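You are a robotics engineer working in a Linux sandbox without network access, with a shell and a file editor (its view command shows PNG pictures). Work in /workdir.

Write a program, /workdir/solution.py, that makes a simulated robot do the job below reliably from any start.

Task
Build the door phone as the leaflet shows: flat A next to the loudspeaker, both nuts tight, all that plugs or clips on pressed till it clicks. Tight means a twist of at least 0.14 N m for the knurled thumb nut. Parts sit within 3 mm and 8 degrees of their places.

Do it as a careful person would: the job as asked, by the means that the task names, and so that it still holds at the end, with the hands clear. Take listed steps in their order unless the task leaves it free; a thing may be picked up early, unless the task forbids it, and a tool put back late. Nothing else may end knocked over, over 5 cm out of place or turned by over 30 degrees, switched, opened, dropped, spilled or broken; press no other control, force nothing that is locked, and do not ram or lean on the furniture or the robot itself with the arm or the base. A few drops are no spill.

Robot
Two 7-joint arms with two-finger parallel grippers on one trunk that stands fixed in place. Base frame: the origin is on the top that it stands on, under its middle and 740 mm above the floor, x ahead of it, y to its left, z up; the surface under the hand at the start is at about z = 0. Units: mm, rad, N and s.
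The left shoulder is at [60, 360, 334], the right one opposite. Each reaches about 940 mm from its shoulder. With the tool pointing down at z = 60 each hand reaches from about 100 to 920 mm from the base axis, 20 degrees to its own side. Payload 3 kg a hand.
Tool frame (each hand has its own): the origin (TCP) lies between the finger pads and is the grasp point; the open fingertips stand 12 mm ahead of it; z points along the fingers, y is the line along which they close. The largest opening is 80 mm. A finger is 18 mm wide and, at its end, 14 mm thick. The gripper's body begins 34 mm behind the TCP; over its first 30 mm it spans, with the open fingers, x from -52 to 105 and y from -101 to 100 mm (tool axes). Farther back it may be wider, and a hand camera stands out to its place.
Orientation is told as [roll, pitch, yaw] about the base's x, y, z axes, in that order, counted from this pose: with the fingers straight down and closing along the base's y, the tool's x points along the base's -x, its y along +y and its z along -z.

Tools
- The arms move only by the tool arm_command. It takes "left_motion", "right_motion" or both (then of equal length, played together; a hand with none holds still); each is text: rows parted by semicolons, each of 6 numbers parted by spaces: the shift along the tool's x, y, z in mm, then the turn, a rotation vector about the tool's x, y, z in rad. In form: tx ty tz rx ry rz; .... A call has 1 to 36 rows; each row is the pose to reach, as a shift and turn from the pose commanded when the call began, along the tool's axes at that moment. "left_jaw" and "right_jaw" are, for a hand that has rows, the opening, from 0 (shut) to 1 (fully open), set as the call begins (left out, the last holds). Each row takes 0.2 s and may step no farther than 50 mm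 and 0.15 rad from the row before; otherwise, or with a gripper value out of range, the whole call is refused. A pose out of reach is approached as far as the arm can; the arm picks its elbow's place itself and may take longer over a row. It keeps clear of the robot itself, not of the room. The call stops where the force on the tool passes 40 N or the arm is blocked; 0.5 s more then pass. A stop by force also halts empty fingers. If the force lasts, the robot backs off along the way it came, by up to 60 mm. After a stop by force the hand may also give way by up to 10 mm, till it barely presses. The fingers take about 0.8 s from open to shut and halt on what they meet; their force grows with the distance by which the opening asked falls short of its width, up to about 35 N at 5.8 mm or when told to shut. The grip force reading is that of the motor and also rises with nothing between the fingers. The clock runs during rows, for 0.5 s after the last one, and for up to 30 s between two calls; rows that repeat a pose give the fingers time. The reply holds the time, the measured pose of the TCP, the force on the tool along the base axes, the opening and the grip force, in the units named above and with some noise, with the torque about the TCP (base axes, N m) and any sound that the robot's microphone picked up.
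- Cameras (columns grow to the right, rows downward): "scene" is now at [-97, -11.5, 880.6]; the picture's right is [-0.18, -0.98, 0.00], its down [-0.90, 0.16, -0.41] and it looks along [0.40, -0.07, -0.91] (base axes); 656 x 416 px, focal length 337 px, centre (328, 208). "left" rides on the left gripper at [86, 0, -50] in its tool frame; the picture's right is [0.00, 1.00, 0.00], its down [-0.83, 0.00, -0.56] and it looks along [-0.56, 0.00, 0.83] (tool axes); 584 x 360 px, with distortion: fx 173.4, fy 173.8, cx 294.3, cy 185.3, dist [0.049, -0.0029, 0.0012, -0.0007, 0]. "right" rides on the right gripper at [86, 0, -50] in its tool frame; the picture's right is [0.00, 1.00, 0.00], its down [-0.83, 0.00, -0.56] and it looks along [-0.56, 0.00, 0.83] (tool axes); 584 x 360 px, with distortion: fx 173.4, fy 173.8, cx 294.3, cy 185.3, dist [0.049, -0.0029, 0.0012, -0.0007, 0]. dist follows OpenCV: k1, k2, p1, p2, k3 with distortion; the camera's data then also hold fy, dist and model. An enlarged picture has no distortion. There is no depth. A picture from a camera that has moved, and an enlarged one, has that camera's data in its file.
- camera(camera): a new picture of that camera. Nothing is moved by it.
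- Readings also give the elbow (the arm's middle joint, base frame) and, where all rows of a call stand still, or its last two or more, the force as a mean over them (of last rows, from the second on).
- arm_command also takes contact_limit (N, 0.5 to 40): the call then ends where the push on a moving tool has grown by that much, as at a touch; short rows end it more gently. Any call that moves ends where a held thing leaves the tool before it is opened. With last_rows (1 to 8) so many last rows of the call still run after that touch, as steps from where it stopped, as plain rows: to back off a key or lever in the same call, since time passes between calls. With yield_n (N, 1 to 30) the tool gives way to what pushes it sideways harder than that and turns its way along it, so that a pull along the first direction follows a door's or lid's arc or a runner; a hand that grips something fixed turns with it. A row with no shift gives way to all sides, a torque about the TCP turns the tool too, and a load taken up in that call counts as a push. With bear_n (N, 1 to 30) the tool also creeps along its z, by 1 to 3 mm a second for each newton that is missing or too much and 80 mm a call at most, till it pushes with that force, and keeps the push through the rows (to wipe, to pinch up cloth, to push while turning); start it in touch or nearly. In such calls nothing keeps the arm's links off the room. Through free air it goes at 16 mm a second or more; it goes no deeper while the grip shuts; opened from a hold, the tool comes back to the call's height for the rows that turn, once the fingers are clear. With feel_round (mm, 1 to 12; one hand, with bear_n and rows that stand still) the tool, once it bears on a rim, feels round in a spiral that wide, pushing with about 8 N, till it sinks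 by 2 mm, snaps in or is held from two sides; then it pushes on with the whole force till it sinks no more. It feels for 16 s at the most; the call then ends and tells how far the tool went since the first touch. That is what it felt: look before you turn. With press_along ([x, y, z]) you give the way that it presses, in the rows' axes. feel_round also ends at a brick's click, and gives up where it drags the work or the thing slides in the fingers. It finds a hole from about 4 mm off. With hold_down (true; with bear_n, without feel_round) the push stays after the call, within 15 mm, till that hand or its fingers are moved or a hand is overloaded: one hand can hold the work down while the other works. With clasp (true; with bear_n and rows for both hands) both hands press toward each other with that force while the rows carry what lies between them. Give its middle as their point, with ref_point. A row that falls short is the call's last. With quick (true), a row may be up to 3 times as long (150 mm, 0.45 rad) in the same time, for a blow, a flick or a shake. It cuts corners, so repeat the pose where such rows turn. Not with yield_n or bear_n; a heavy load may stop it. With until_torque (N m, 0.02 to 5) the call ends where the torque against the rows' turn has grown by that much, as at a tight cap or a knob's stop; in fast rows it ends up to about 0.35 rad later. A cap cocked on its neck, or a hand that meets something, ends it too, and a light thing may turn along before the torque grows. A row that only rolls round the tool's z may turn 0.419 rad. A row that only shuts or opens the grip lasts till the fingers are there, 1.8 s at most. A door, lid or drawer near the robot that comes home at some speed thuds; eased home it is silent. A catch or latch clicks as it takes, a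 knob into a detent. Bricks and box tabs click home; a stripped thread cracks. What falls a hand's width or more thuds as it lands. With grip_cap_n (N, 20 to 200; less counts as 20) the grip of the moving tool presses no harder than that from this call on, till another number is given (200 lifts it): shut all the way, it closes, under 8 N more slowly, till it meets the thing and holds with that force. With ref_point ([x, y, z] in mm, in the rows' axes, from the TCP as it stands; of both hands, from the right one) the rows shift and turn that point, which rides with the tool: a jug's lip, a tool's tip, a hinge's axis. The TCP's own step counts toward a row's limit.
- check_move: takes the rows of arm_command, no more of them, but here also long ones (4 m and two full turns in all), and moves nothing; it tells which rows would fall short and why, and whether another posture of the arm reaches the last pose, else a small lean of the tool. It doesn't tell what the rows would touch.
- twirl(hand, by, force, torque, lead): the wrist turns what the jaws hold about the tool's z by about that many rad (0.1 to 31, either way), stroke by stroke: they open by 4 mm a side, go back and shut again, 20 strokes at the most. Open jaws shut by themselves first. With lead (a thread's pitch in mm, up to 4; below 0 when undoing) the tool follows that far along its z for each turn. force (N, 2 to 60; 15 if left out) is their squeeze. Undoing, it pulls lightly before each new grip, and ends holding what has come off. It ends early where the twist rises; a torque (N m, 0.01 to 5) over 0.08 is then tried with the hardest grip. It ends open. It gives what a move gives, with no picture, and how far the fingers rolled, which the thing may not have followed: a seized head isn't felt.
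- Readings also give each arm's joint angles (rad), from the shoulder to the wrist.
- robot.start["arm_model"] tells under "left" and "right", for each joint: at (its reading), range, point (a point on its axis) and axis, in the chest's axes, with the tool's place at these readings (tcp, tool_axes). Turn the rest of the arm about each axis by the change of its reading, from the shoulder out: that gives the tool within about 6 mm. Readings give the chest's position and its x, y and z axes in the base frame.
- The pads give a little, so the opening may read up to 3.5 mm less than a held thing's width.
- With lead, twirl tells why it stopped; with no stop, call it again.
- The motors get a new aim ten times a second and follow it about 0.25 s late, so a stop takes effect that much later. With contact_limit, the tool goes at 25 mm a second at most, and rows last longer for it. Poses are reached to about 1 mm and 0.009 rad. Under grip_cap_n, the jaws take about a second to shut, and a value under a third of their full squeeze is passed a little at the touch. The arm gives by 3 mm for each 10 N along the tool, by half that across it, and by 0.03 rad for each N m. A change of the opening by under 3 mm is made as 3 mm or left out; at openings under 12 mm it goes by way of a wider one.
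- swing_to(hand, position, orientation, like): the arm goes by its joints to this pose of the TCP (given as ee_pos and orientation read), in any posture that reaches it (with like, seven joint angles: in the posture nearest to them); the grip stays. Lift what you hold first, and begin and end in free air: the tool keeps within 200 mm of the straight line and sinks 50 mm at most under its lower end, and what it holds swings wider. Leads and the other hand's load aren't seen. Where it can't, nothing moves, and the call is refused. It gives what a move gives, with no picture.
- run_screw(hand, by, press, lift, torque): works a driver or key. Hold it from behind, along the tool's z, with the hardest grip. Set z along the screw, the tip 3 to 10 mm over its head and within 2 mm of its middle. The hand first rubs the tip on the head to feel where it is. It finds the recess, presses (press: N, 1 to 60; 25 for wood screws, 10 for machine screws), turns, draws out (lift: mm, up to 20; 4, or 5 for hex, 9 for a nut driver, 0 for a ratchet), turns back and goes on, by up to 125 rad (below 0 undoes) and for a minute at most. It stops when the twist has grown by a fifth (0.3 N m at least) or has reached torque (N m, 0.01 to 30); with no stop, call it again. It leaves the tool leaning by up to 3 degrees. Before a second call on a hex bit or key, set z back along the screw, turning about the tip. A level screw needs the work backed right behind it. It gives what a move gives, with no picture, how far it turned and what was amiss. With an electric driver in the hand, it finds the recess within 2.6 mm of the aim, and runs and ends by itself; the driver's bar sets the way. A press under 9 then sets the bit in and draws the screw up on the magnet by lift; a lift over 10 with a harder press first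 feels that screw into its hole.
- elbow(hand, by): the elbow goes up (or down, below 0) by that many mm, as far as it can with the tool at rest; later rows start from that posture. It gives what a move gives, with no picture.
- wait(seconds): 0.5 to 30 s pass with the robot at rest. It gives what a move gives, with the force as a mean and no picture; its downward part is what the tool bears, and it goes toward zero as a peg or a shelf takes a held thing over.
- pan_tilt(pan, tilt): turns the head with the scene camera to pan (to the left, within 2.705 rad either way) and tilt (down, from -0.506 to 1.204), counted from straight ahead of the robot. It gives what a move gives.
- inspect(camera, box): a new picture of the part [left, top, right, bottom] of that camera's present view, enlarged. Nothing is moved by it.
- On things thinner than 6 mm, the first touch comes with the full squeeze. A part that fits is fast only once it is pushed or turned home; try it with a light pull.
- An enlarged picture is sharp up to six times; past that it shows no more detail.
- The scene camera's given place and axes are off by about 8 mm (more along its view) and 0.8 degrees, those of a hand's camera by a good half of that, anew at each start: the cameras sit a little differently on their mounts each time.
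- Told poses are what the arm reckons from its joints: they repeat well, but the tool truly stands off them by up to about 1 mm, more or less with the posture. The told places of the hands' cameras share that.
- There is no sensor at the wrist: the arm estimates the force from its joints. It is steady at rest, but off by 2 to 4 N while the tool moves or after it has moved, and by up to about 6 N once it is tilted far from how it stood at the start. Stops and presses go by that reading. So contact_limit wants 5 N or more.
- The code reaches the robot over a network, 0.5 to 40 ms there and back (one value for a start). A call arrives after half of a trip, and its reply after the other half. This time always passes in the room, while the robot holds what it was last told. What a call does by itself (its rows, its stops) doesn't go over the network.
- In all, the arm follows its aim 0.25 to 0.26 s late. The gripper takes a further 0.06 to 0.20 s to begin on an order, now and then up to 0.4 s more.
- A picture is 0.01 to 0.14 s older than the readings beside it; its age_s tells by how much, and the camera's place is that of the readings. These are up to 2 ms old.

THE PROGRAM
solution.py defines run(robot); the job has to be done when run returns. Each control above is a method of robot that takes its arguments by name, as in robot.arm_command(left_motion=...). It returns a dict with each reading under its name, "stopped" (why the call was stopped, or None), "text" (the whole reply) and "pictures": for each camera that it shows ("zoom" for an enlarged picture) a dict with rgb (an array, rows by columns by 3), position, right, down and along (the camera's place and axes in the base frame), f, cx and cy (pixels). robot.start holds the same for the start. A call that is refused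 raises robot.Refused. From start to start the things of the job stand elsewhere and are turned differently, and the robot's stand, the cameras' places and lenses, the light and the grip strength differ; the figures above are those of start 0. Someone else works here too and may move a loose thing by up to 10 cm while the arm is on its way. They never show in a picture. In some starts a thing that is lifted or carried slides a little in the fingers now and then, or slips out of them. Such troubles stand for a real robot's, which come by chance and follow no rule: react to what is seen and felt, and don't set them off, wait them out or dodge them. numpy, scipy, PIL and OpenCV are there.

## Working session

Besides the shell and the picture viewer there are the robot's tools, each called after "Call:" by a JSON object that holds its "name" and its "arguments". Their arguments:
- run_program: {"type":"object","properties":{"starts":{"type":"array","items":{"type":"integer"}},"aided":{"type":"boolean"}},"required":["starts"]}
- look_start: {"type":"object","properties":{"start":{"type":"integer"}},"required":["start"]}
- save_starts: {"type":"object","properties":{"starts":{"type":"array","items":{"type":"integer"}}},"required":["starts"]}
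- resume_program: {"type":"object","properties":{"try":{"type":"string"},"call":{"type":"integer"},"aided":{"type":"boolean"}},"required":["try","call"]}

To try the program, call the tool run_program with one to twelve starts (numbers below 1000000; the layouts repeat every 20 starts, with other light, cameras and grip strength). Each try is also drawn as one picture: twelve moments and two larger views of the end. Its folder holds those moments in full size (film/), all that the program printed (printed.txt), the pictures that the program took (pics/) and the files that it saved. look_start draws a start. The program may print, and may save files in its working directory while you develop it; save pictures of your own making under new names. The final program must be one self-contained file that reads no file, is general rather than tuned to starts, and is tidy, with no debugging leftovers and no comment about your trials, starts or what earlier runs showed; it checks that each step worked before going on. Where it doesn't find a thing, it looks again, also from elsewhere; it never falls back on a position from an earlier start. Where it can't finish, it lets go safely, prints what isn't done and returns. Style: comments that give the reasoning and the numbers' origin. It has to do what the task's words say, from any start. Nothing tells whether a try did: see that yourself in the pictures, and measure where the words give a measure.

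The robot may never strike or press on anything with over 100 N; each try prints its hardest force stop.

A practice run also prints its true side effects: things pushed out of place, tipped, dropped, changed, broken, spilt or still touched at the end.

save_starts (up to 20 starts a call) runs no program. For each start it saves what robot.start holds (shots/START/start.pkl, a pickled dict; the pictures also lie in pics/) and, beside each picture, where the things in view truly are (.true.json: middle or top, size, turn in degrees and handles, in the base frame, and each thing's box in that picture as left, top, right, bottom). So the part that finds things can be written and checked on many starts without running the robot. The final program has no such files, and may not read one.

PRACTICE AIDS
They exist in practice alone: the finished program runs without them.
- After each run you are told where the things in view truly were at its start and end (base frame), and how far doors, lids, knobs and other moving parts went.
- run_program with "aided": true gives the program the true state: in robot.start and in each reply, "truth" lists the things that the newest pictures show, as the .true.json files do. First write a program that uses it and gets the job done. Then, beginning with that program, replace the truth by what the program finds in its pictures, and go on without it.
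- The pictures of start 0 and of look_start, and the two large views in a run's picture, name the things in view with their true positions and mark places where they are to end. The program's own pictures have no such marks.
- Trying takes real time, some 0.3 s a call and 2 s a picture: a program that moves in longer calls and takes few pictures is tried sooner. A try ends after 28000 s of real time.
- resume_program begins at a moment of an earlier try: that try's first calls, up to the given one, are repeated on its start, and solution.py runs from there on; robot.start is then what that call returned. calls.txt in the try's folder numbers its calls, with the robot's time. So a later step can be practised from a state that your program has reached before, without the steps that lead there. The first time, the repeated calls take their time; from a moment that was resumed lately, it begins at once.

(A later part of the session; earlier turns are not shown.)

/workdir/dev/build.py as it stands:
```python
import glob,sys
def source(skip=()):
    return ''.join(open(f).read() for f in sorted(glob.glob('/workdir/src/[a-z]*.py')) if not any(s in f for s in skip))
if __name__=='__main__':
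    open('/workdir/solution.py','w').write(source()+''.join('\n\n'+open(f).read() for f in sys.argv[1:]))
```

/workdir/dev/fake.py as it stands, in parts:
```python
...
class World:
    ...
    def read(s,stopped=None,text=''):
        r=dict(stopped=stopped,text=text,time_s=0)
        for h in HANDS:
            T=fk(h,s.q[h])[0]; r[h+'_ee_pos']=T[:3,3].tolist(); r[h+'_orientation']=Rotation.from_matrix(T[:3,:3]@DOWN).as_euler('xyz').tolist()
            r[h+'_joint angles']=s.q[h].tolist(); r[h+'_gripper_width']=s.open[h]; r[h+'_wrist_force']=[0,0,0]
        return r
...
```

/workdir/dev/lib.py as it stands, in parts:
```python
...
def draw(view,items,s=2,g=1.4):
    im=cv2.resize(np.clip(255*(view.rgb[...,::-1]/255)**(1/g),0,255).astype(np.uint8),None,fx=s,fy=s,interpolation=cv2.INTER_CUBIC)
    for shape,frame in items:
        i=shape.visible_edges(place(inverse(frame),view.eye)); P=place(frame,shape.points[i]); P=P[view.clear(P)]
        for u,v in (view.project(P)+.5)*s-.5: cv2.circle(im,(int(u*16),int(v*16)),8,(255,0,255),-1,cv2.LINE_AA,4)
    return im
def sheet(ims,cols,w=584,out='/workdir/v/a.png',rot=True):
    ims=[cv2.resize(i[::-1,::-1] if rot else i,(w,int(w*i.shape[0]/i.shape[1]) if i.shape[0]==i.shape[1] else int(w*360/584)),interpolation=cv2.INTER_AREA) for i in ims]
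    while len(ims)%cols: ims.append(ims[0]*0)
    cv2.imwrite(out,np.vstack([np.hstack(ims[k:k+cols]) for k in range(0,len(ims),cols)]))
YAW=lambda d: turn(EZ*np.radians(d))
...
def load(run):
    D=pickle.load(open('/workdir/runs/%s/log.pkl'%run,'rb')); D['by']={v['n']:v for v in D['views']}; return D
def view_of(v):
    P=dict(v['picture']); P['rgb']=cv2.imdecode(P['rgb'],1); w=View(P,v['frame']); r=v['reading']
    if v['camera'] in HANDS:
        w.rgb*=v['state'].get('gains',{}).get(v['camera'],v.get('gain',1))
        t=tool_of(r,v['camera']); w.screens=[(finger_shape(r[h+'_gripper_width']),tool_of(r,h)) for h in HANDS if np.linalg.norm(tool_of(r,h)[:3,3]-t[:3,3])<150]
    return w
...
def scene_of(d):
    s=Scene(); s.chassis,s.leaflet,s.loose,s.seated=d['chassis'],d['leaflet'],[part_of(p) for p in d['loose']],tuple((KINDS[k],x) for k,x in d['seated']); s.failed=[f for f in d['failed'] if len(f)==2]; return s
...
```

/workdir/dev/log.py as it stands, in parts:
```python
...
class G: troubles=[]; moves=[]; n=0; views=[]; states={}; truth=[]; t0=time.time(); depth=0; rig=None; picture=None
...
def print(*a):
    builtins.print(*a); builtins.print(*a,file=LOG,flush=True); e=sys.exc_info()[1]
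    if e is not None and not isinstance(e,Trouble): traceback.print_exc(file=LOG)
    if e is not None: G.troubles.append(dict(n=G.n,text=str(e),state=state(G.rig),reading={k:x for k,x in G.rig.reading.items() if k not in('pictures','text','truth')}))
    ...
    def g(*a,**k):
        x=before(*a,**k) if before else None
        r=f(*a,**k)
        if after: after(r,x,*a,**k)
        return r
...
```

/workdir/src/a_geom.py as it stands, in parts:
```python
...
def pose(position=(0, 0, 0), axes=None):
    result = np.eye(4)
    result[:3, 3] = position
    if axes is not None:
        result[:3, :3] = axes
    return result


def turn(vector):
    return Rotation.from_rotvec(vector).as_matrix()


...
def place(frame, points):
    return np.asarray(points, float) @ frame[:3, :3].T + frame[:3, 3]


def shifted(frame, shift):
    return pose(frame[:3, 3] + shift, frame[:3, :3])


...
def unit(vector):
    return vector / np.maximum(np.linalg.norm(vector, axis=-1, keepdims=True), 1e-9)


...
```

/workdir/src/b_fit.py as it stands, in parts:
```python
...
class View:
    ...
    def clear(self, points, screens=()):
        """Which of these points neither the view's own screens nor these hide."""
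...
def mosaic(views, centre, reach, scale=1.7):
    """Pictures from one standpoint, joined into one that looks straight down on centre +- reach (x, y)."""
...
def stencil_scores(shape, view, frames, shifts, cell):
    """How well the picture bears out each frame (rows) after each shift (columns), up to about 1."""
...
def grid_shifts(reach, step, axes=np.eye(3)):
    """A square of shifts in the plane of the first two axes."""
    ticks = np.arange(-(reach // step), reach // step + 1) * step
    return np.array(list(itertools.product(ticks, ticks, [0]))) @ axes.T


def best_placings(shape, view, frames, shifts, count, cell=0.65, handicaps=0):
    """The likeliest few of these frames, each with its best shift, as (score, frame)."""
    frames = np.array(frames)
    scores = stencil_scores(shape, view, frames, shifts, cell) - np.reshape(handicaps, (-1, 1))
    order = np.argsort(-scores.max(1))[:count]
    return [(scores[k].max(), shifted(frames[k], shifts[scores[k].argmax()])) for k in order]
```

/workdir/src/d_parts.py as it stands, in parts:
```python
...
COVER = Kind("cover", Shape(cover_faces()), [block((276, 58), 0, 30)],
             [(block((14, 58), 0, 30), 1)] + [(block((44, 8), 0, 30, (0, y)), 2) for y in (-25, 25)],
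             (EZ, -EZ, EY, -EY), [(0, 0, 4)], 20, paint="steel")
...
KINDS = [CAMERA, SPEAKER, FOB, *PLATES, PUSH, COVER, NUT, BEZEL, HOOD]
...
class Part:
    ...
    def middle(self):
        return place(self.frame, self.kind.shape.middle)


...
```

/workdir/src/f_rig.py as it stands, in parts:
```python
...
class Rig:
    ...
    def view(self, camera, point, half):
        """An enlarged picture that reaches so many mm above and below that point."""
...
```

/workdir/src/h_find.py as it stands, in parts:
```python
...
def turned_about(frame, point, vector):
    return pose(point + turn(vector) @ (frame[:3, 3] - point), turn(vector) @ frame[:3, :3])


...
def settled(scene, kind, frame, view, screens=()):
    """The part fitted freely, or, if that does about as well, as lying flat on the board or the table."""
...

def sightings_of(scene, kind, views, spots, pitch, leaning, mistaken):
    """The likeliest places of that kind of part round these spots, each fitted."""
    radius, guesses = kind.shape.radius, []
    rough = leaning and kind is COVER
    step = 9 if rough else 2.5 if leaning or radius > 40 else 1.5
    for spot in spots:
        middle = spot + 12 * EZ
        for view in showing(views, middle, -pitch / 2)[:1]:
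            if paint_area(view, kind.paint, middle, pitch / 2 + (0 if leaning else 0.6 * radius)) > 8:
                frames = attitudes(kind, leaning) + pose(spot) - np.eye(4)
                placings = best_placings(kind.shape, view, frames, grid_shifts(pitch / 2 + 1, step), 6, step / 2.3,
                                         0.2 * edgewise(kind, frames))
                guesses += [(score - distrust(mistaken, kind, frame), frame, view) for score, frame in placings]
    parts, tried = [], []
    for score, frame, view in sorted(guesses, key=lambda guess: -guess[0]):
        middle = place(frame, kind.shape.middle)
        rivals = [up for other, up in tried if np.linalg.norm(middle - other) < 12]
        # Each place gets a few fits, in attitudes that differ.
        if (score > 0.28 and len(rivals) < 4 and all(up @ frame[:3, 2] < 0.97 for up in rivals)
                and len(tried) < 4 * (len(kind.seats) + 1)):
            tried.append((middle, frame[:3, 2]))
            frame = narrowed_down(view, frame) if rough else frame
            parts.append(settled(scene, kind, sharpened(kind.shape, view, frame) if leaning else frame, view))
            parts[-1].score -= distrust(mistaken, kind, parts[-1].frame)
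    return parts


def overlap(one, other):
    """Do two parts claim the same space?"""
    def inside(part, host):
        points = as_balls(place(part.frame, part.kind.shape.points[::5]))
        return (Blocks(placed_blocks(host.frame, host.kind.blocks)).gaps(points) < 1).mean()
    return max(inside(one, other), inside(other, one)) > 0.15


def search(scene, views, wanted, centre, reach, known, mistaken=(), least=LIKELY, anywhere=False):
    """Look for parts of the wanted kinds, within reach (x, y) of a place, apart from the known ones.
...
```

Call:
{"name": "resume_program", "arguments": {"try": "045_start133", "call": 452, "aided": true}}

```text
start 133: the program ran to its end; ended at 769 s after 81 calls; force stops 0; side effects: none; picture: runs/047_start133/film.png
truly, at the start (base frame, mm): round loudspeaker middle [281.0, 231.0, 17.0], turned -95.0 degrees; red name plate middle [293.0, -355.0, 7.0], turned 10.0 degrees; yellow name plate middle [319.0, -194.0, 22.0], turned -47.0 degrees; teal name plate middle [440.0, -152.0, 22.0], turned -159.0 degrees; door phone cover middle [420.0, 64.0, 24.0], turned -92.0 degrees; camera module middle [194.0, 256.0, 19.0], turned -143.0 degrees; fob reader middle [270.0, 345.0, 20.0], turned -90.0 degrees; steel bell push middle [399.0, -133.0, 15.0], turned 66.0 degrees; steel bell push middle [284.0, -298.0, 15.0], turned 103.0 degrees; steel bell push middle [351.0, -252.0, 16.0], turned 166.0 degrees; knurled thumb nut middle [357.0, -130.0, 17.0], turned -13.0 degrees; knurled thumb nut middle [386.0, -221.0, 17.0], turned -168.0 degrees; lens bezel middle [360.0, -385.0, 6.0], turned -106.0 degrees; rain hood middle [357.0, 350.0, 35.0], turned 151.0 degrees; door phone leaflet middle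 [583.0, 30.0, 133.0], turned -90.0 degrees; green job board middle [340.0, 30.0, 9.0], turned -90.0 degrees
truly, at the end (base frame, mm): red name plate middle [299.0, 39.0, 33.0], turned -90.0 degrees; yellow name plate middle [299.0, 7.0, 33.0], turned -89.0 degrees; teal name plate middle [298.0, -25.0, 33.0], turned -90.0 degrees; door phone cover middle [290.0, 31.0, 28.0], turned -90.0 degrees; camera module middle [290.0, 121.0, 35.0], turned -90.0 degrees; steel bell push middle [274.0, -25.0, 33.0], turned -45.0 degrees; steel bell push middle [274.0, 7.0, 33.0], turned -15.0 degrees; steel bell push middle [274.0, 39.0, 33.0], turned -165.0 degrees; knurled thumb nut middle [357.0, -130.0, 17.0], turned -12.0 degrees; knurled thumb nut middle [386.0, -221.0, 17.0], turned -168.0 degrees; lens bezel middle [360.0, -385.0, 6.0], turned -106.0 degrees; rain hood middle [357.0, 350.0, 35.0], turned 151.0 degrees
cover: the cover didn't go in
Stopped: limit.
Not built in: thumb nut, thumb nut, lens bezel, rain hood.
```

```bash
cd /workdir; cut -c1-170 runs/047_start133/log.txt
```

```text
 453  634 == hunt  (632s)
 456  636 == look_into_phone  (641s)
 476  655 survey: missing ['cover'] low []
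 476  655 == look_into_phone  (690s)
 480  686 == take cover (713s)
 485  695 look l True True 0.84 [260.7   5.3  43. ] moved 1.1 err[ 0.7  0.3 -0. ] tilt 31/32 yaw -75/-75
 487  698 look l False True 0.79 [260.9   5.5  42.7] moved 0.3 err[ 0.9  0.5 -0.3] tilt 31/32 yaw -75/-75
 490  704 gripped l w58.0/58 open +12.0 lean 33/14 [ 3.49  0.   28.03]
 493  706 hold 0.63 change [-0.09  0.44 -0.13  0.   -0.   -0.  ] err[ 0.2  0.9 -0.5] tilt 31/32 yaw -74/-75
 493  706 == seat_part cover (740s)
 498  713 hold 0.76 change [-0.24  0.24  0.3   0.    0.   -0.  ] err[ 0.4  1.2 -0.8] tilt 0/0 yaw -90/-90
 499  713 chassis [290.71  32.16   9.24] change [-0.8   1.02  0.4 ] 0.61/1467
 503  720 hold 0.81 change [ 0.31 -0.09  0.18  0.   -0.    0.  ] err[ 0.7  0.3 -0.8] tilt 0/0 yaw -89/-90
 506  724 > arm_c l [290.2  28.9  45.7] F [ 0.6 -1.4 -2. ] stopped in row 8 (left hand): TOUCH, as far along as the tool got
 509  728 pressed 12.0 F [-1.3  1.2 11.9] left 3.7
 511  738 > arm_c l [289.2  29.1  44.2] F [ 1.1 -1.8 -0.9] the left tool went since the first touch: [-1.2, 0.8, -1.1] / stopped in row 4 (left hand): it sank and bears a
 511  738 inserted False [-1.21  0.4   2.91] miss [0.3 0.5] [ 0.4 -0.7] [-0.6 -0.2] [-0.2  0.2]
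 513  740 hold 0.82 change [ 0.32 -0.25 -0.36  0.   -0.02  0.01] err[ 0.6  1.2 -0.8] tilt 1/1 yaw -89/-89
cover: the cover didn't go in
 513  740 == seat_part cover (841s)
 518  744 hold 0.74 change [ 0.08  0.08  0.01 -0.    0.   -0.  ] err[ 0.2  1.1 -0.4] tilt 0/0 yaw -89/-90
 519  744 chassis [289.92  32.19   9.  ] change [-0.03 -0.79 -0.24] 0.62/1468
 522  750 hold 0.82 change [ 0.18  0.25  0.12 -0.    0.    0.  ] err[ 0.8  0.5 -0.2] tilt 0/0 yaw -90/-90
 525  755 > arm_c l [289.8  27.8  40.7] F [ 0.8 -0.2  1.1] stopped in row 8 (left hand): TOUCH, as far along as the tool got
 528  759 pressed 12.0 F [-2.   2.6 12.1] left -0.6
 529  760 inserted True [ 0.65 -0.83 -0.6 ] miss [-0.3  0.5] [-0.2 -0.5] [-0.1  0.4] [ 0.3 -0.9]
 532  763 chassis [290.28  31.55   8.82] change [ 0.64  0.36 -0.19] 0.97/818
 532  763 SITS True 0.85 [ 0.02  0.04 -0.  ] err[ 0.3  0.6 -0.2] tilt 0/0 yaw -90/-90
Stopped: limit.
Not built in: thumb nut, thumb nut, lens bezel, rain hood.
 534  769 end (908s) cpu 56s 429MB
```

View /workdir/runs/047_start133/film.png

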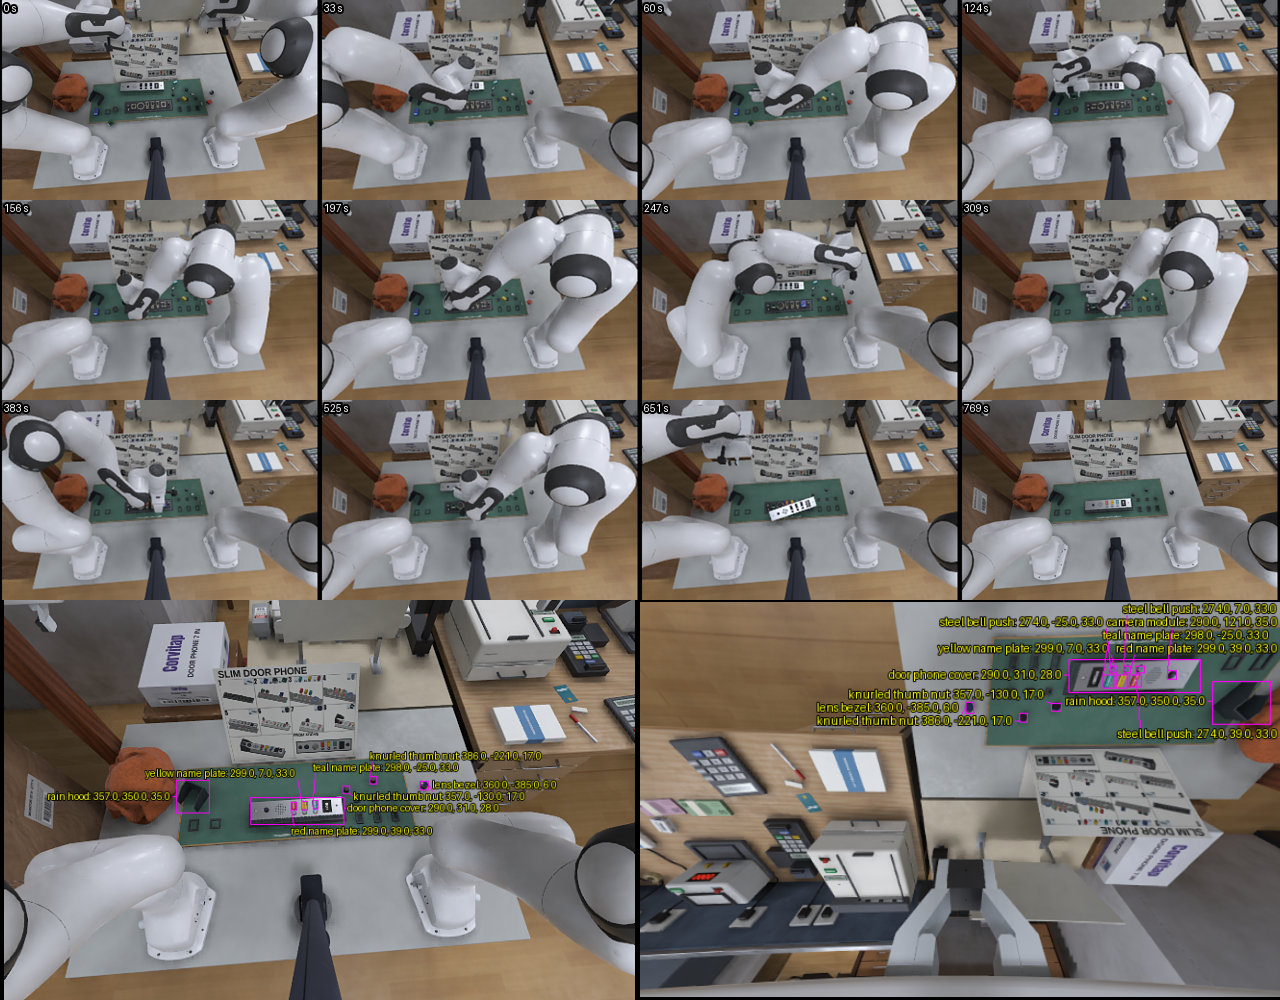

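```bash
cd /workdir/dev; export OPENBLAS_NUM_THREADS=1; cat > t58.py <<'EOF'
# all cover hypotheses in the first hunt views of a run: t58.py RUN FROM TO
from lib import *
import lib
_s=lib.sightings_of; H=[]
def so(*a):
    r=_s(*a); H.append(r); return r
lib.sightings_of=so
run,a,b=sys.argv[1],int(sys.argv[2]),int(sys.argv[3]); D=load(run); V=[v for v in D['views'] if a<=v['n']<=b and not v['state']['held']]; ims=[]; tiles=[]
for v in V:
    sc=scene_of(v['state']); known=[p for p in sc.loose if p.kind is not COVER]; H.clear(); t=time.time()
    if v['half']==140: w=view_of(v); F=lib.search(sc,[w],[COVER],v['point'],(130,130),known); T=v['truth']
    elif v['half']==65:
        tiles.append(v)
        if len(tiles)<3: continue
        m=place(sc.chassis,[0,0,25]); w=mosaic([view_of(x) for x in tiles],m,(110,210),2.6); T=sum((x['truth'] for x in tiles),[]); tiles=[]
        F=lib.search(sc,[w],[COVER],m,(20,145),known,anywhere=True)
    else: continue
    tr=[x for x in T if 'cover' in x['name']]; print(run,v['n'],v['half'],'true',tr and (tr[0]['centre'],tr[0]['tilt'],tr[0]['yaw']),'FOUND',[('%.2f'%p.score,p.middle.round()) for p in F],'%.0fs'%(time.time()-t))
    if len(sys.argv)>4:
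      for r in H: print('    ',' | '.join('%.2f %s t%d y%d'%(p.score,p.middle.round(),np.degrees(np.arccos(p.frame[2,2])),np.degrees(np.arctan2(p.frame[1,0],p.frame[0,0]))) for p in r))
    ims.append(cv2.resize(draw(w,[(COVER.shape,p.frame) for p in F],1,1.2),(584,360)))
sheet(ims,3,620,rot=False)
EOF
python3 t58.py 047_start133 453 480 v
```

```text
047_start133 456 140 true ([260.0, 5.0, 43.0], 32, -75.0) FOUND [] 7s
     0.13 [184. 115.  15.] t178 y-89 | 0.10 [180.  78.  15.] t179 y92 | 0.10 [180.  44.  15.] t173 y-90 | 0.12 [185.  66.  15.] t179 y-90 | 0.15 [154.  63.  15.] t179 y95 | 0.16 [180.  59.  15.] t5 y89 | 0.12 [155.  50.  15.] t2 y101 | 0.11 [190.  47.  24.] t178 y-93
     0.32 [260. -16.  19.] t160 y105 | 0.37 [260.   6.  59.] t148 y-74 | 0.31 [260.  11.  51.] t141 y-75 | 0.38 [249.   2.  42.] t1 y-74 | 0.28 [247.  -2.  49.] t165 y-74 | 0.34 [253. -16.  24.] t179 y105 | 0.34 [260. -27. -11.] t18 y-75 | 0.31 [255. -11.  34.] t167 y105
047_start133 460 65 true ([260.0, 5.0, 43.0], 32, -75.0) FOUND [] 2s
     0.20 [274. -41.  40.] t1 y104 | 0.20 [305.   1.  54.] t89 y89 | 0.21 [300. -20.  52.] t89 y89 | 0.15 [272.  13.  39.] t0 y116 | 0.11 [275. -72.  39.] t178 y-69 | 0.16 [310.  39.  51.] t97 y89 | 0.14 [275.  -0.  39.] t0 y118 | 0.12 [272. -26.  37.] t178 y104
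     0.23 [297.  26.  71.] t162 y88 | 0.28 [268. -11.  70.] t156 y102 | 0.30 [298.  22.  37.] t38 y-91 | 0.32 [262.  -5.  46.] t30 y103 | 0.27 [266.  -8.  70.] t134 y-76 | 0.27 [267.  -8.  72.] t135 y-76 | 0.25 [267. -18.  49.] t145 y-78 | 0.30 [261.   2.  43.] t147 y-74
047_start133 480 65 true ([260.0, 5.0, 43.0], 32, -75.0) FOUND [('0.55', array([260.,   5.,  43.]))] 2s
     0.20 [274. -41.  40.] t2 y104 | 0.07 [310.  13.  50.] t97 y-90 | -0.01 [305.   3.  53.] t90 y90 | 0.15 [272.  13.  40.] t0 y116 | 0.21 [292.  -5.  39.] t1 y-90 | 0.11 [310.  40.  51.] t97 y89 | 0.10 [277. -70.  39.] t177 y-69 | 0.12 [307.  58.  51.] t92 y89
     0.22 [270. -11.  55.] t170 y103 | 0.26 [266.  -9.  65.] t136 y-76 | 0.55 [260.   5.  43.] t32 y-74 | 0.18 [295.  31.  57.] t158 y88 | 0.31 [295.  29.  60.] t16 y-90 | 0.32 [271. -25.  69.] t24 y-77 | 0.25 [268.  -8.  53.] t166 y-76 | 0.28 [267. -11.  69.] t154 y103
```

```bash
cd /workdir/dev; export OPENBLAS_NUM_THREADS=1; cat > mkcov.py <<'EOF'
from lib import *
out=[]
for f in sorted(glob.glob('/workdir/runs/04[3-9]_*/log.pkl')):
    run=f.split('/')[-2]; D=pickle.load(open(f,'rb')); tiles=[]; seen={}
    for v in D['views']:
        st=v['state']
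        if st['held'] or any(p['kind']==KINDS.index(COVER) for p in st['loose']) or len(st['seated'])!=9: tiles=[]; continue
        if v['half']==140: group=[v]
        elif v['half']==65:
            tiles.append(v)
            if len(tiles)<3: continue
            group,tiles=tiles,[]
        else: continue
        tr=[x for g in group for x in g['truth'] if 'cover' in x['name']]
        if not tr or np.abs(np.array(tr[0]['centre'])-group[len(group)//2]['point'])[:2].max()>(120 if len(group)==1 else 60): continue
        key=(tuple(tr[0]['centre']),len(group)); seen[key]=seen.get(key,0)+1
        if seen[key]<=2: out.append((run,group,tr[0])); print(run,v['n'],len(group),tr[0]['centre'],tr[0]['tilt'],tr[0]['yaw'])
pickle.dump(out,open('bench/cov.pk','wb'))
EOF
python3 mkcov.py; cat > t59.py <<'EOF'
from lib import *
import lib
for patch in sys.argv[2:]: exec(open(patch).read(),lib.__dict__)
B=pickle.load(open('bench/cov.pk','rb')); k=int(sys.argv[1]); good=0
for run,group,tr in (B[k::2] if k<2 else B):
    v=group[0]; sc=scene_of(v['state']); known=[p for p in sc.loose if p.kind is not COVER]; t=time.time()
    if len(group)==1: F=lib.search(sc,[view_of(v)],[COVER],v['point'],(130,130),known)
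    else:
        m=place(sc.chassis,[0,0,25]); F=lib.search(sc,[mosaic([view_of(x) for x in group],m,(110,210),2.6)],[COVER],m,(20,145),known,anywhere=True)
    r='none'
    if F:
        p=F[0]; d=np.linalg.norm(p.middle-tr['centre']); dt=np.degrees(np.arccos(p.frame[2,2]))-tr['tilt']; dy=(np.degrees(np.arctan2(p.frame[1,0],p.frame[0,0]))-tr['yaw']+180)%360-180
        ok=d<8 and abs(dt)<12 and abs(dy)<10; good+=ok; r='%.2f'%p.score+('' if ok else ' WRONG d%.0f dt%.0f dy%.0f'%(d,dt,dy))
    print(run[:3],run[-3:],v['n'],len(group),'t%d'%tr['tilt'],r,'%.0fs'%(time.time()-t),flush=True)
print('good',good)
EOF
cat > cov.sh <<'EOF'
cd /workdir/dev; export OPENBLAS_NUM_THREADS=1
python3 t59.py 0 "$@" > /tmp/c0.txt 2>&1 & python3 t59.py 1 "$@" > /tmp/c1.txt 2>&1; wait; paste -d'|' /tmp/c0.txt /tmp/c1.txt | column -t -s'|'
EOF
bash cov.sh
```

```text
043_start114 464 1 [408.0, 32.0, 26.0] 3 -90.0
043_start114 488 1 [292.0, 0.0, 44.0] 18 -148.0
043_start114 572 1 [292.0, 0.0, 44.0] 18 -148.0
044_start124 415 1 [443.0, -71.0, 31.0] 15 -89.0
044_start124 434 1 [443.0, -71.0, 31.0] 15 -89.0
045_start127 633 1 [438.0, 95.0, 24.0] 180 -86.0
045_start127 646 1 [438.0, 95.0, 24.0] 180 -86.0
045_start127 730 1 [443.0, 142.0, 24.0] 180 -89.0
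045_start127 769 1 [443.0, 142.0, 24.0] 180 -89.0
045_start128 579 1 [340.0, -64.0, 39.0] 4 -90.0
045_start129 493 1 [433.0, 86.0, 24.0] 180 -89.0
045_start129 520 1 [433.0, 86.0, 24.0] 180 -89.0
045_start132 557 1 [444.0, 69.0, 24.0] 180 -83.0
045_start132 583 1 [444.0, 69.0, 24.0] 180 -83.0
045_start133 456 1 [177.0, -19.0, 21.0] 173 -80.0
045_start134 555 1 [441.0, 79.0, 26.0] 177 -72.0
045_start134 581 1 [441.0, 79.0, 26.0] 177 -72.0
046_start132 435 1 [319.0, 57.0, 41.0] 36 -91.0
046_start133 503 1 [303.0, 29.0, 57.0] 15 -120.0
046_start133 507 3 [303.0, 29.0, 57.0] 15 -120.0
046_start135 606 1 [259.0, 42.0, 41.0] 39 -96.0
046_start137 592 1 [343.0, 42.0, 44.0] 3 -87.0
046_start137 596 1 [343.0, 42.0, 44.0] 3 -87.0
047_start133 456 1 [260.0, 5.0, 43.0] 32 -75.0
047_start133 460 3 [260.0, 5.0, 43.0] 32 -75.0
047_start133 480 3 [260.0, 5.0, 43.0] 32 -75.0cov.sh: line 2: column: command not found
```

```bash
cd /workdir/dev; sed -i "s/paste -d'|' .*/paste -d'|' \/tmp\/c0.txt \/tmp\/c1.txt | awk -F'|' '{printf \"%-58s%s\\\\n\",\$1,\$2}'/" cov.sh; paste -d'|' /tmp/c0.txt /tmp/c1.txt | awk -F'|' '{printf "%-58s%s\n",$1,$2}'
cat > /tmp/pa.py <<'EOF'
def narrowed_down(view, frame):
    for cell in (4, 4, 4, 2.6, 2.6, 1.3, 1.3):
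        middle = place(frame, COVER.shape.middle)
        steps = np.array(list(itertools.product((0, -1, 1), repeat=4))) * cell * [0.05, 0.025, 0.008, 3]
        frames = [shifted(turned_about(frame, middle, frame[:3, :3] @ step[:3]), step[3] * unit(middle - view.eye))
                  for step in steps]
        frames += [turned_about(frame, middle, np.pi * axis) for axis in frame[:3, :3].T]
        frame = best_placings(COVER.shape, view, frames, grid_shifts(3 * cell, cell), 1, cell)[0][1]
    return frame
EOF
python3 - <<'EOF'
s=open('/workdir/src/h_find.py').read(); a=s.index('def sightings_of'); b=s.index('def overlap'); f=s[a:b]
f=f.replace("len(rivals) < 4 and","len(rivals) < 4 + 8 * rough and").replace("len(tried) < 4 * (len(kind.seats) + 1)","len(tried) < 4 * (len(kind.seats) + 1) + 16 * rough").replace("step), 6, step","step), 6 + 18 * rough, step")
open('/tmp/pb.py','w').write(f)
EOF
echo A; bash cov.sh /tmp/pa.py; echo B; bash cov.sh /tmp/pb.py
```

```text
043 114 464 1 t3 0.76 3s                                  043 114 488 1 t18 0.70 6s
043 114 572 1 t18 0.65 5s                                 044 124 415 1 t15 none 5s
044 124 434 1 t15 0.44 WRONG d2 dt148 dy-0 5s             045 127 633 1 t180 0.63 2s
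045 127 646 1 t180 0.71 2s                                045 127 730 1 t180 0.69 2s
045 127 769 1 t180 0.68 2s                                045 128 579 1 t4 0.70 4s
045 129 493 1 t180 0.64 2s                                045 129 520 1 t180 0.73 2s
045 132 557 1 t180 0.61 2s                                045 132 583 1 t180 0.68 2s
045 133 456 1 t173 none 4s                                045 134 555 1 t177 0.55 5s
045 134 581 1 t177 0.64 2s                                046 132 435 1 t36 0.73 4s
046 133 503 1 t15 none 4s                                 046 133 505 3 t15 none 2s
046 135 606 1 t39 0.66 5s                                 046 137 592 1 t3 0.55 WRONG d13 dt8 dy0 4s
046 137 596 1 t3 0.71 4s                                  047 133 456 1 t32 none 4s
047 133 458 3 t32 none 2s                                 047 133 478 3 t32 0.55 2s
good 9                                                    good 9
A
043 114 464 1 t3 0.76 3s                                  043 114 488 1 t18 0.70 6s
043 114 572 1 t18 0.65 6s                                 044 124 415 1 t15 none 5s
044 124 434 1 t15 none 5s                                 045 127 633 1 t180 0.63 2s
045 127 646 1 t180 0.71 2s                                045 127 730 1 t180 0.69 2s
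045 127 769 1 t180 0.68 2s                                045 128 579 1 t4 0.70 4s
045 129 493 1 t180 0.64 2s                                045 129 520 1 t180 0.73 2s
045 132 557 1 t180 0.61 2s                                045 132 583 1 t180 0.68 2s
045 133 456 1 t173 none 4s                                045 134 555 1 t177 0.55 5s
045 134 581 1 t177 0.64 2s                                046 132 435 1 t36 0.73 4s
046 133 503 1 t15 none 4s                                 046 133 505 3 t15 none 2s
046 135 606 1 t39 0.66 5s                                 046 137 592 1 t3 0.55 WRONG d13 dt8 dy0 4s
046 137 596 1 t3 0.71 4s                                  047 133 456 1 t32 none 5s
047 133 458 3 t32 none 2s                                 047 133 478 3 t32 none 2s
good 9                                                    good 8
B
043 114 464 1 t3 0.76 3s                                  043 114 488 1 t18 0.70 8s
043 114 572 1 t18 0.65 8s                                 044 124 415 1 t15 none 6s
044 124 434 1 t15 0.44 WRONG d2 dt148 dy-0 7s             045 127 633 1 t180 0.63 2s
045 127 646 1 t180 0.71 2s                                045 127 730 1 t180 0.69 2s
045 127 769 1 t180 0.68 2s                                045 128 579 1 t4 0.70 6s
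045 129 493 1 t180 0.64 2s                                045 129 520 1 t180 0.73 3s
045 132 557 1 t180 0.61 2s                                045 132 583 1 t180 0.68 2s
045 133 456 1 t173 none 6s                                045 134 555 1 t177 0.55 7s
045 134 581 1 t177 0.64 2s                                046 132 435 1 t36 0.73 6s
046 133 503 1 t15 none 6s                                 046 133 505 3 t15 0.50 4s
046 135 606 1 t39 0.66 6s                                 046 137 592 1 t3 0.67 6s
046 137 596 1 t3 0.71 5s                                  047 133 456 1 t32 0.65 6s
047 133 458 3 t32 none 3s                                 047 133 478 3 t32 0.55 3s
good 9                                                    good 12
```

```bash
cd /workdir/dev; export OPENBLAS_NUM_THREADS=1; cat > t60.py <<'EOF'
from lib import *
import lib
for patch in sys.argv[1:]: exec(open(patch).read(),lib.__dict__)
_n=lib.narrowed_down; H=[]
def nd(view,f):
    r=_n(view,f); H.append((f,r)); return r
lib.narrowed_down=nd
def say(f): return '%s up%s y%d'%(place(f,COVER.shape.middle).round(),f[2,:3].round(1),np.degrees(np.arctan2(f[1,0],f[0,0])))
ims=[]
for run,group,tr in pickle.load(open('bench/cov.pk','rb')):
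    v=group[0]
    if (run[-3:],v['n']) not in (('124',415),('124',434),('133',503),('133',458)): continue
    sc=scene_of(v['state']); known=[p for p in sc.loose if p.kind is not COVER]; H.clear()
    if len(group)==1: w=view_of(v); F=lib.search(sc,[w],[COVER],v['point'],(130,130),known)
    else:
        m=place(sc.chassis,[0,0,25]); w=mosaic([view_of(x) for x in group],m,(110,210),2.6); F=lib.search(sc,[w],[COVER],m,(20,145),known,anywhere=True)
    # true frame by brute force
    best=None
    for a in np.arange(24)*np.pi/12:
        A=YAW(tr['yaw'])@turn(np.radians(tr['tilt'])*np.array([np.cos(a),np.sin(a),0])); A=YAW(tr['yaw']-np.degrees(np.arctan2(A[1,0],A[0,0])))@A
        p=settled(sc,COVER,pose(tr['centre']-A@COVER.shape.middle,A),w); best=p if best is None or p.score>best.score else best
    print(run,v['n'],'TRUE %.2f'%best.score,say(best.frame),[round(float(stencil_scores(COVER.shape,w,best.frame[None],grid_shifts(c,c),c).max()),2) for c in (3.9,2.6,1.3,.65)],len(H))
    for f,r in H[:12]: print('   ',say(f),'%.2f'%stencil_scores(COVER.shape,w,f[None],np.zeros((1,3)),3.9).max(),'->',say(r),[round(float(stencil_scores(COVER.shape,w,r[None],grid_shifts(c,c),c).max()),2) for c in (3.9,2.6,1.3)])
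    ims.append(cv2.resize(draw(w,[(COVER.shape,best.frame)],1,1.2),(584,360)))
sheet(ims,2,800,rot=False)
EOF
python3 t60.py /tmp/pb.py
```

```text
044_start124 415 TRUE 0.60 [444. -72.  31.] up[ 0.  -0.3  1. ] y-89 [0.44, 0.5, 0.52, 0.53] 24
    [ 259. -150.   69.] up[ 0.2  0.5 -0.8] y87 0.54 -> [ 263. -151.   76.] up[ 0.3  0.5 -0.8] y84 [0.56, 0.55, 0.53]
    [ 250. -159.   27.] up[ 0.   0.5 -0.9] y91 0.55 -> [ 260. -161.   35.] up[-0.  -0.8 -0.7] y-90 [0.6, 0.58, 0.57]
    [ 250. -141.   36.] up[ 0.   0.5 -0.9] y91 0.54 -> [ 261. -157.   36.] up[-0.  -0.8 -0.7] y-90 [0.61, 0.57, 0.57]
    [ 259. -123.   69.] up[-0.2  0.5 -0.8] y95 0.53 -> [ 264. -113.   54.] up[ 0.2 -0.7 -0.7] y-87 [0.59, 0.59, 0.53]
    [ 232. -177.   15.] up[ 0. -0. -1.] y-88 0.51 -> [ 231. -161.   22.] up[ 0. -0. -1.] y-89 [0.51, 0.51, 0.5]
    [ 232. -141.   27.] up[ 0.   0.5 -0.9] y-91 0.52 -> [ 230. -145.   17.] up[-0.1  0.4 -0.9] y-91 [0.55, 0.54, 0.54]
    [ 250. -168.   36.] up[ 0.   0.5 -0.9] y91 0.52 -> [ 260. -162.   33.] up[-0.  -0.8 -0.7] y-90 [0.59, 0.58, 0.57]
    [ 241. -159.   60.] up[ 0.2 -0.5 -0.8] y83 0.51 -> [ 245. -152.   74.] up[ 0.2 -0.4 -0.9] y86 [0.53, 0.54, 0.53]
    [ 259. -123.   69.] up[ 0.2  0.5 -0.8] y87 0.51 -> [ 268. -127.   95.] up[ 0.3  0.5 -0.8] y85 [0.57, 0.56, 0.52]
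    [ 250. -105.   27.] up[ 0.  -0.5 -0.9] y-91 0.49 -> [ 256. -113.   24.] up[ 0.  -0.7 -0.7] y-89 [0.6, 0.57, 0.55]
    [448. -51.  24.] up[0. 0. 1.] y91 0.48 -> [471. -43. -24.] up[-0.1 -0.2  1. ] y89 [0.63, 0.63, 0.6]
    [ 232. -150.   15.] up[ 0. -0. -1.] y-88 0.50 -> [ 237. -149.   44.] up[-0.1  0.  -1. ] y-91 [0.51, 0.53, 0.51]
044_start124 434 TRUE 0.80 [442. -72.  30.] up[ 0.  -0.3  1. ] y-89 [0.73, 0.77, 0.86, 0.87] 24
    [446. -51.  57.] up[ 0.2 -0.  -1. ] y-88 0.57 -> [447. -73.  34.] up[-0.  -0.1 -1. ] y-89 [0.75, 0.78, 0.77]
    [446. -87.  57.] up[ 0.2 -0.  -1. ] y88 0.63 -> [443. -71.  33.] up[ 0.   0.3 -1. ] y-89 [0.73, 0.75, 0.73]
    [446. -87.  69.] up[ 0.2 -0.5 -0.8] y89 0.67 -> [443. -77.  34.] up[-0.1  0.3 -0.9] y-89 [0.74, 0.74, 0.72]
    [437. -69.  37.] up[ 0.  -0.5  0.9] y-91 0.60 -> [443. -72.  33.] up[ 0.  -0.3  1. ] y-89 [0.74, 0.78, 0.85]
    [446. -69.  69.] up[-0.2 -0.5 -0.8] y93 0.64 -> [442. -71.  30.] up[ 0.   0.3 -1. ] y-88 [0.72, 0.74, 0.73]
    [446. -60.  57.] up[-0.2  0.   1. ] y91 0.55 -> [446. -72.  34.] up[-0.   0.1  1. ] y-90 [0.69, 0.76, 0.79]
    [455. -51.  69.] up[-0.2 -0.5  0.8] y93 0.62 -> [443. -72.  30.] up[ 0.  -0.2  1. ] y-89 [0.69, 0.77, 0.85]
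    [446. -87.  57.] up[0.2 0.  1. ] y91 0.54 -> [449. -84.  41.] up[ 0.2 -0.1  1. ] y88 [0.71, 0.7, 0.67]
    [446. -51.  69.] up[-0.2 -0.5 -0.8] y93 0.63 -> [445. -54.  41.] up[-0.3 -0.3 -0.9] y94 [0.7, 0.69, 0.65]
    [446. -69.  24.] up[ 0. -0. -1.] y-88 0.63 -> [447. -73.  36.] up[-0.  -0.1 -1. ] y-89 [0.76, 0.77, 0.76]
    [446. -87.  69.] up[0.2 0.5 0.8] y87 0.65 -> [442. -86.  30.] up[0.1 0.3 0.9] y90 [0.68, 0.69, 0.69]
    [446. -87.  24.] up[0. 0. 1.] y91 0.60 -> [447. -72.  32.] up[0.  0.1 1. ] y-88 [0.73, 0.77, 0.81]
046_start133 503 TRUE 0.64 [303.  29.  55.] up[ 0.2 -0.1  1. ] y-119 [0.5, 0.52, 0.55, 0.56] 24
    [198. 113.  27.] up[ 0.  -0.5 -0.9] y-91 0.49 -> [201. 149.   5.] up[ 0.1 -0.6 -0.8] y-88 [0.52, 0.46, 0.42]
    [207. 113.  69.] up[ 0.2 -0.5 -0.8] y-87 0.48 -> [211. 144.  30.] up[-0.3  0.6 -0.7] y94 [0.55, 0.53, 0.53]
    [198.  77.  27.] up[ 0.   0.5 -0.9] y91 0.52 -> [209. 112.  24.] up[ 0.   0.7 -0.8] y89 [0.56, 0.54, 0.54]
    [207.  86.  69.] up[-0.2  0.5 -0.8] y95 0.46 -> [206. 133.  33.] up[-0.2  0.5 -0.8] y92 [0.55, 0.54, 0.53]
    [180.  95.  28.] up[ 0.  -0.5  0.9] y-91 0.51 -> [180. 100.  17.] up[ 0.2 -0.4  0.9] y-87 [0.52, 0.55, 0.55]
    [180. 122.  28.] up[ 0.  -0.5  0.9] y-91 0.50 -> [176. 124.   3.] up[ 0.1 -0.4  0.9] y-88 [0.52, 0.55, 0.56]
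    [180.  95.  15.] up[ 0. -0. -1.] y88 0.48 -> [177. 104.   8.] up[-0.  -0.1 -1. ] y90 [0.5, 0.5, 0.47]
    [189. 104.  48.] up[ 0.2 -0.  -1. ] y-88 0.48 -> [204. 139.   9.] up[ 0.1 -0.6 -0.8] y-89 [0.57, 0.55, 0.53]
    [207. 113.  36.] up[ 0.  -0.5 -0.9] y-91 0.45 -> [201. 138.   1.] up[ 0.  -0.6 -0.8] y-89 [0.57, 0.54, 0.53]
    [207.  95.  60.] up[ 0.2 -0.5 -0.8] y-82 0.49 -> [220. 110.  16.] up[-0.3  0.9 -0.3] y95 [0.66, 0.58, 0.48]
    [207.  86.  60.] up[ 0.2  0.5 -0.8] y82 0.48 -> [222.  71.  75.] up[ 0.2  0.6 -0.8] y87 [0.52, 0.53, 0.51]
    [207. 113.  60.] up[-0.2 -0.5  0.8] y93 0.50 -> [206. 129.  42.] up[0.2 0.5 0.8] y-87 [0.51, 0.51, 0.47]
047_start133 458 TRUE 0.56 [260.   5.  43.] up[0.1 0.5 0.8] y-74 [0.52, 0.58, 0.63, 0.61] 24
    [299.  22.  72.] up[-0.2 -0.  -1. ] y88 0.45 -> [298.  26.  72.] up[-0.3  0.1 -1. ] y89 [0.5, 0.5, 0.52]
    [272. -14.  72.] up[ 0.2 -0.  -1. ] y105 0.49 -> [269. -12.  72.] up[ 0.3 -0.3 -0.9] y103 [0.5, 0.53, 0.55]
    [299.  31.  72.] up[0.2 0.  1. ] y-91 0.48 -> [297.  26.  36.] up[0.5 0.2 0.8] y-92 [0.47, 0.47, 0.49]
    [272.  -5.  52.] up[ 0.  -0.5  0.9] y102 0.45 -> [264.  -7.  48.] up[ 0.1 -0.5  0.9] y102 [0.51, 0.52, 0.51]
    [272.  -5.  84.] up[-0.2  0.5 -0.8] y-76 0.46 -> [265.  -8.  69.] up[-0.2  0.7 -0.7] y-76 [0.54, 0.55, 0.55]
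    [272. -23.  51.] up[ 0.  -0.5 -0.9] y102 0.42 -> [265.  -9.  70.] up[-0.2  0.7 -0.7] y-77 [0.53, 0.55, 0.56]
    [281. -23.  84.] up[-0.2 -0.5 -0.8] y-77 0.45 -> [266. -16.  50.] up[-0.3 -0.5 -0.8] y-79 [0.5, 0.53, 0.51]
    [272.  -5.  51.] up[ 0.  -0.5 -0.9] y-80 0.44 -> [263.  -4.  48.] up[-0.1 -0.5 -0.9] y-76 [0.53, 0.54, 0.56]
    [272. -23.  39.] up[ 0. -0. -1.] y-71 0.39 -> [261.  -5.  43.] up[-0.1 -0.5 -0.9] y-76 [0.53, 0.54, 0.57]
    [272. -23.  51.] up[ 0.  -0.5 -0.9] y-74 0.43 -> [261.  -4.  40.] up[-0.  -0.5 -0.9] y-75 [0.52, 0.55, 0.58]
    [272.  13.  51.] up[ 0.  -0.5 -0.9] y-80 0.43 -> [264.  -4.  51.] up[-0.1 -0.5 -0.9] y-76 [0.52, 0.55, 0.56]
    [272. -14.  39.] up[0. 0. 1.] y102 0.40 -> [262.   8.  47.] up[0.  0.1 1. ] y104 [0.51, 0.5, 0.53]
```

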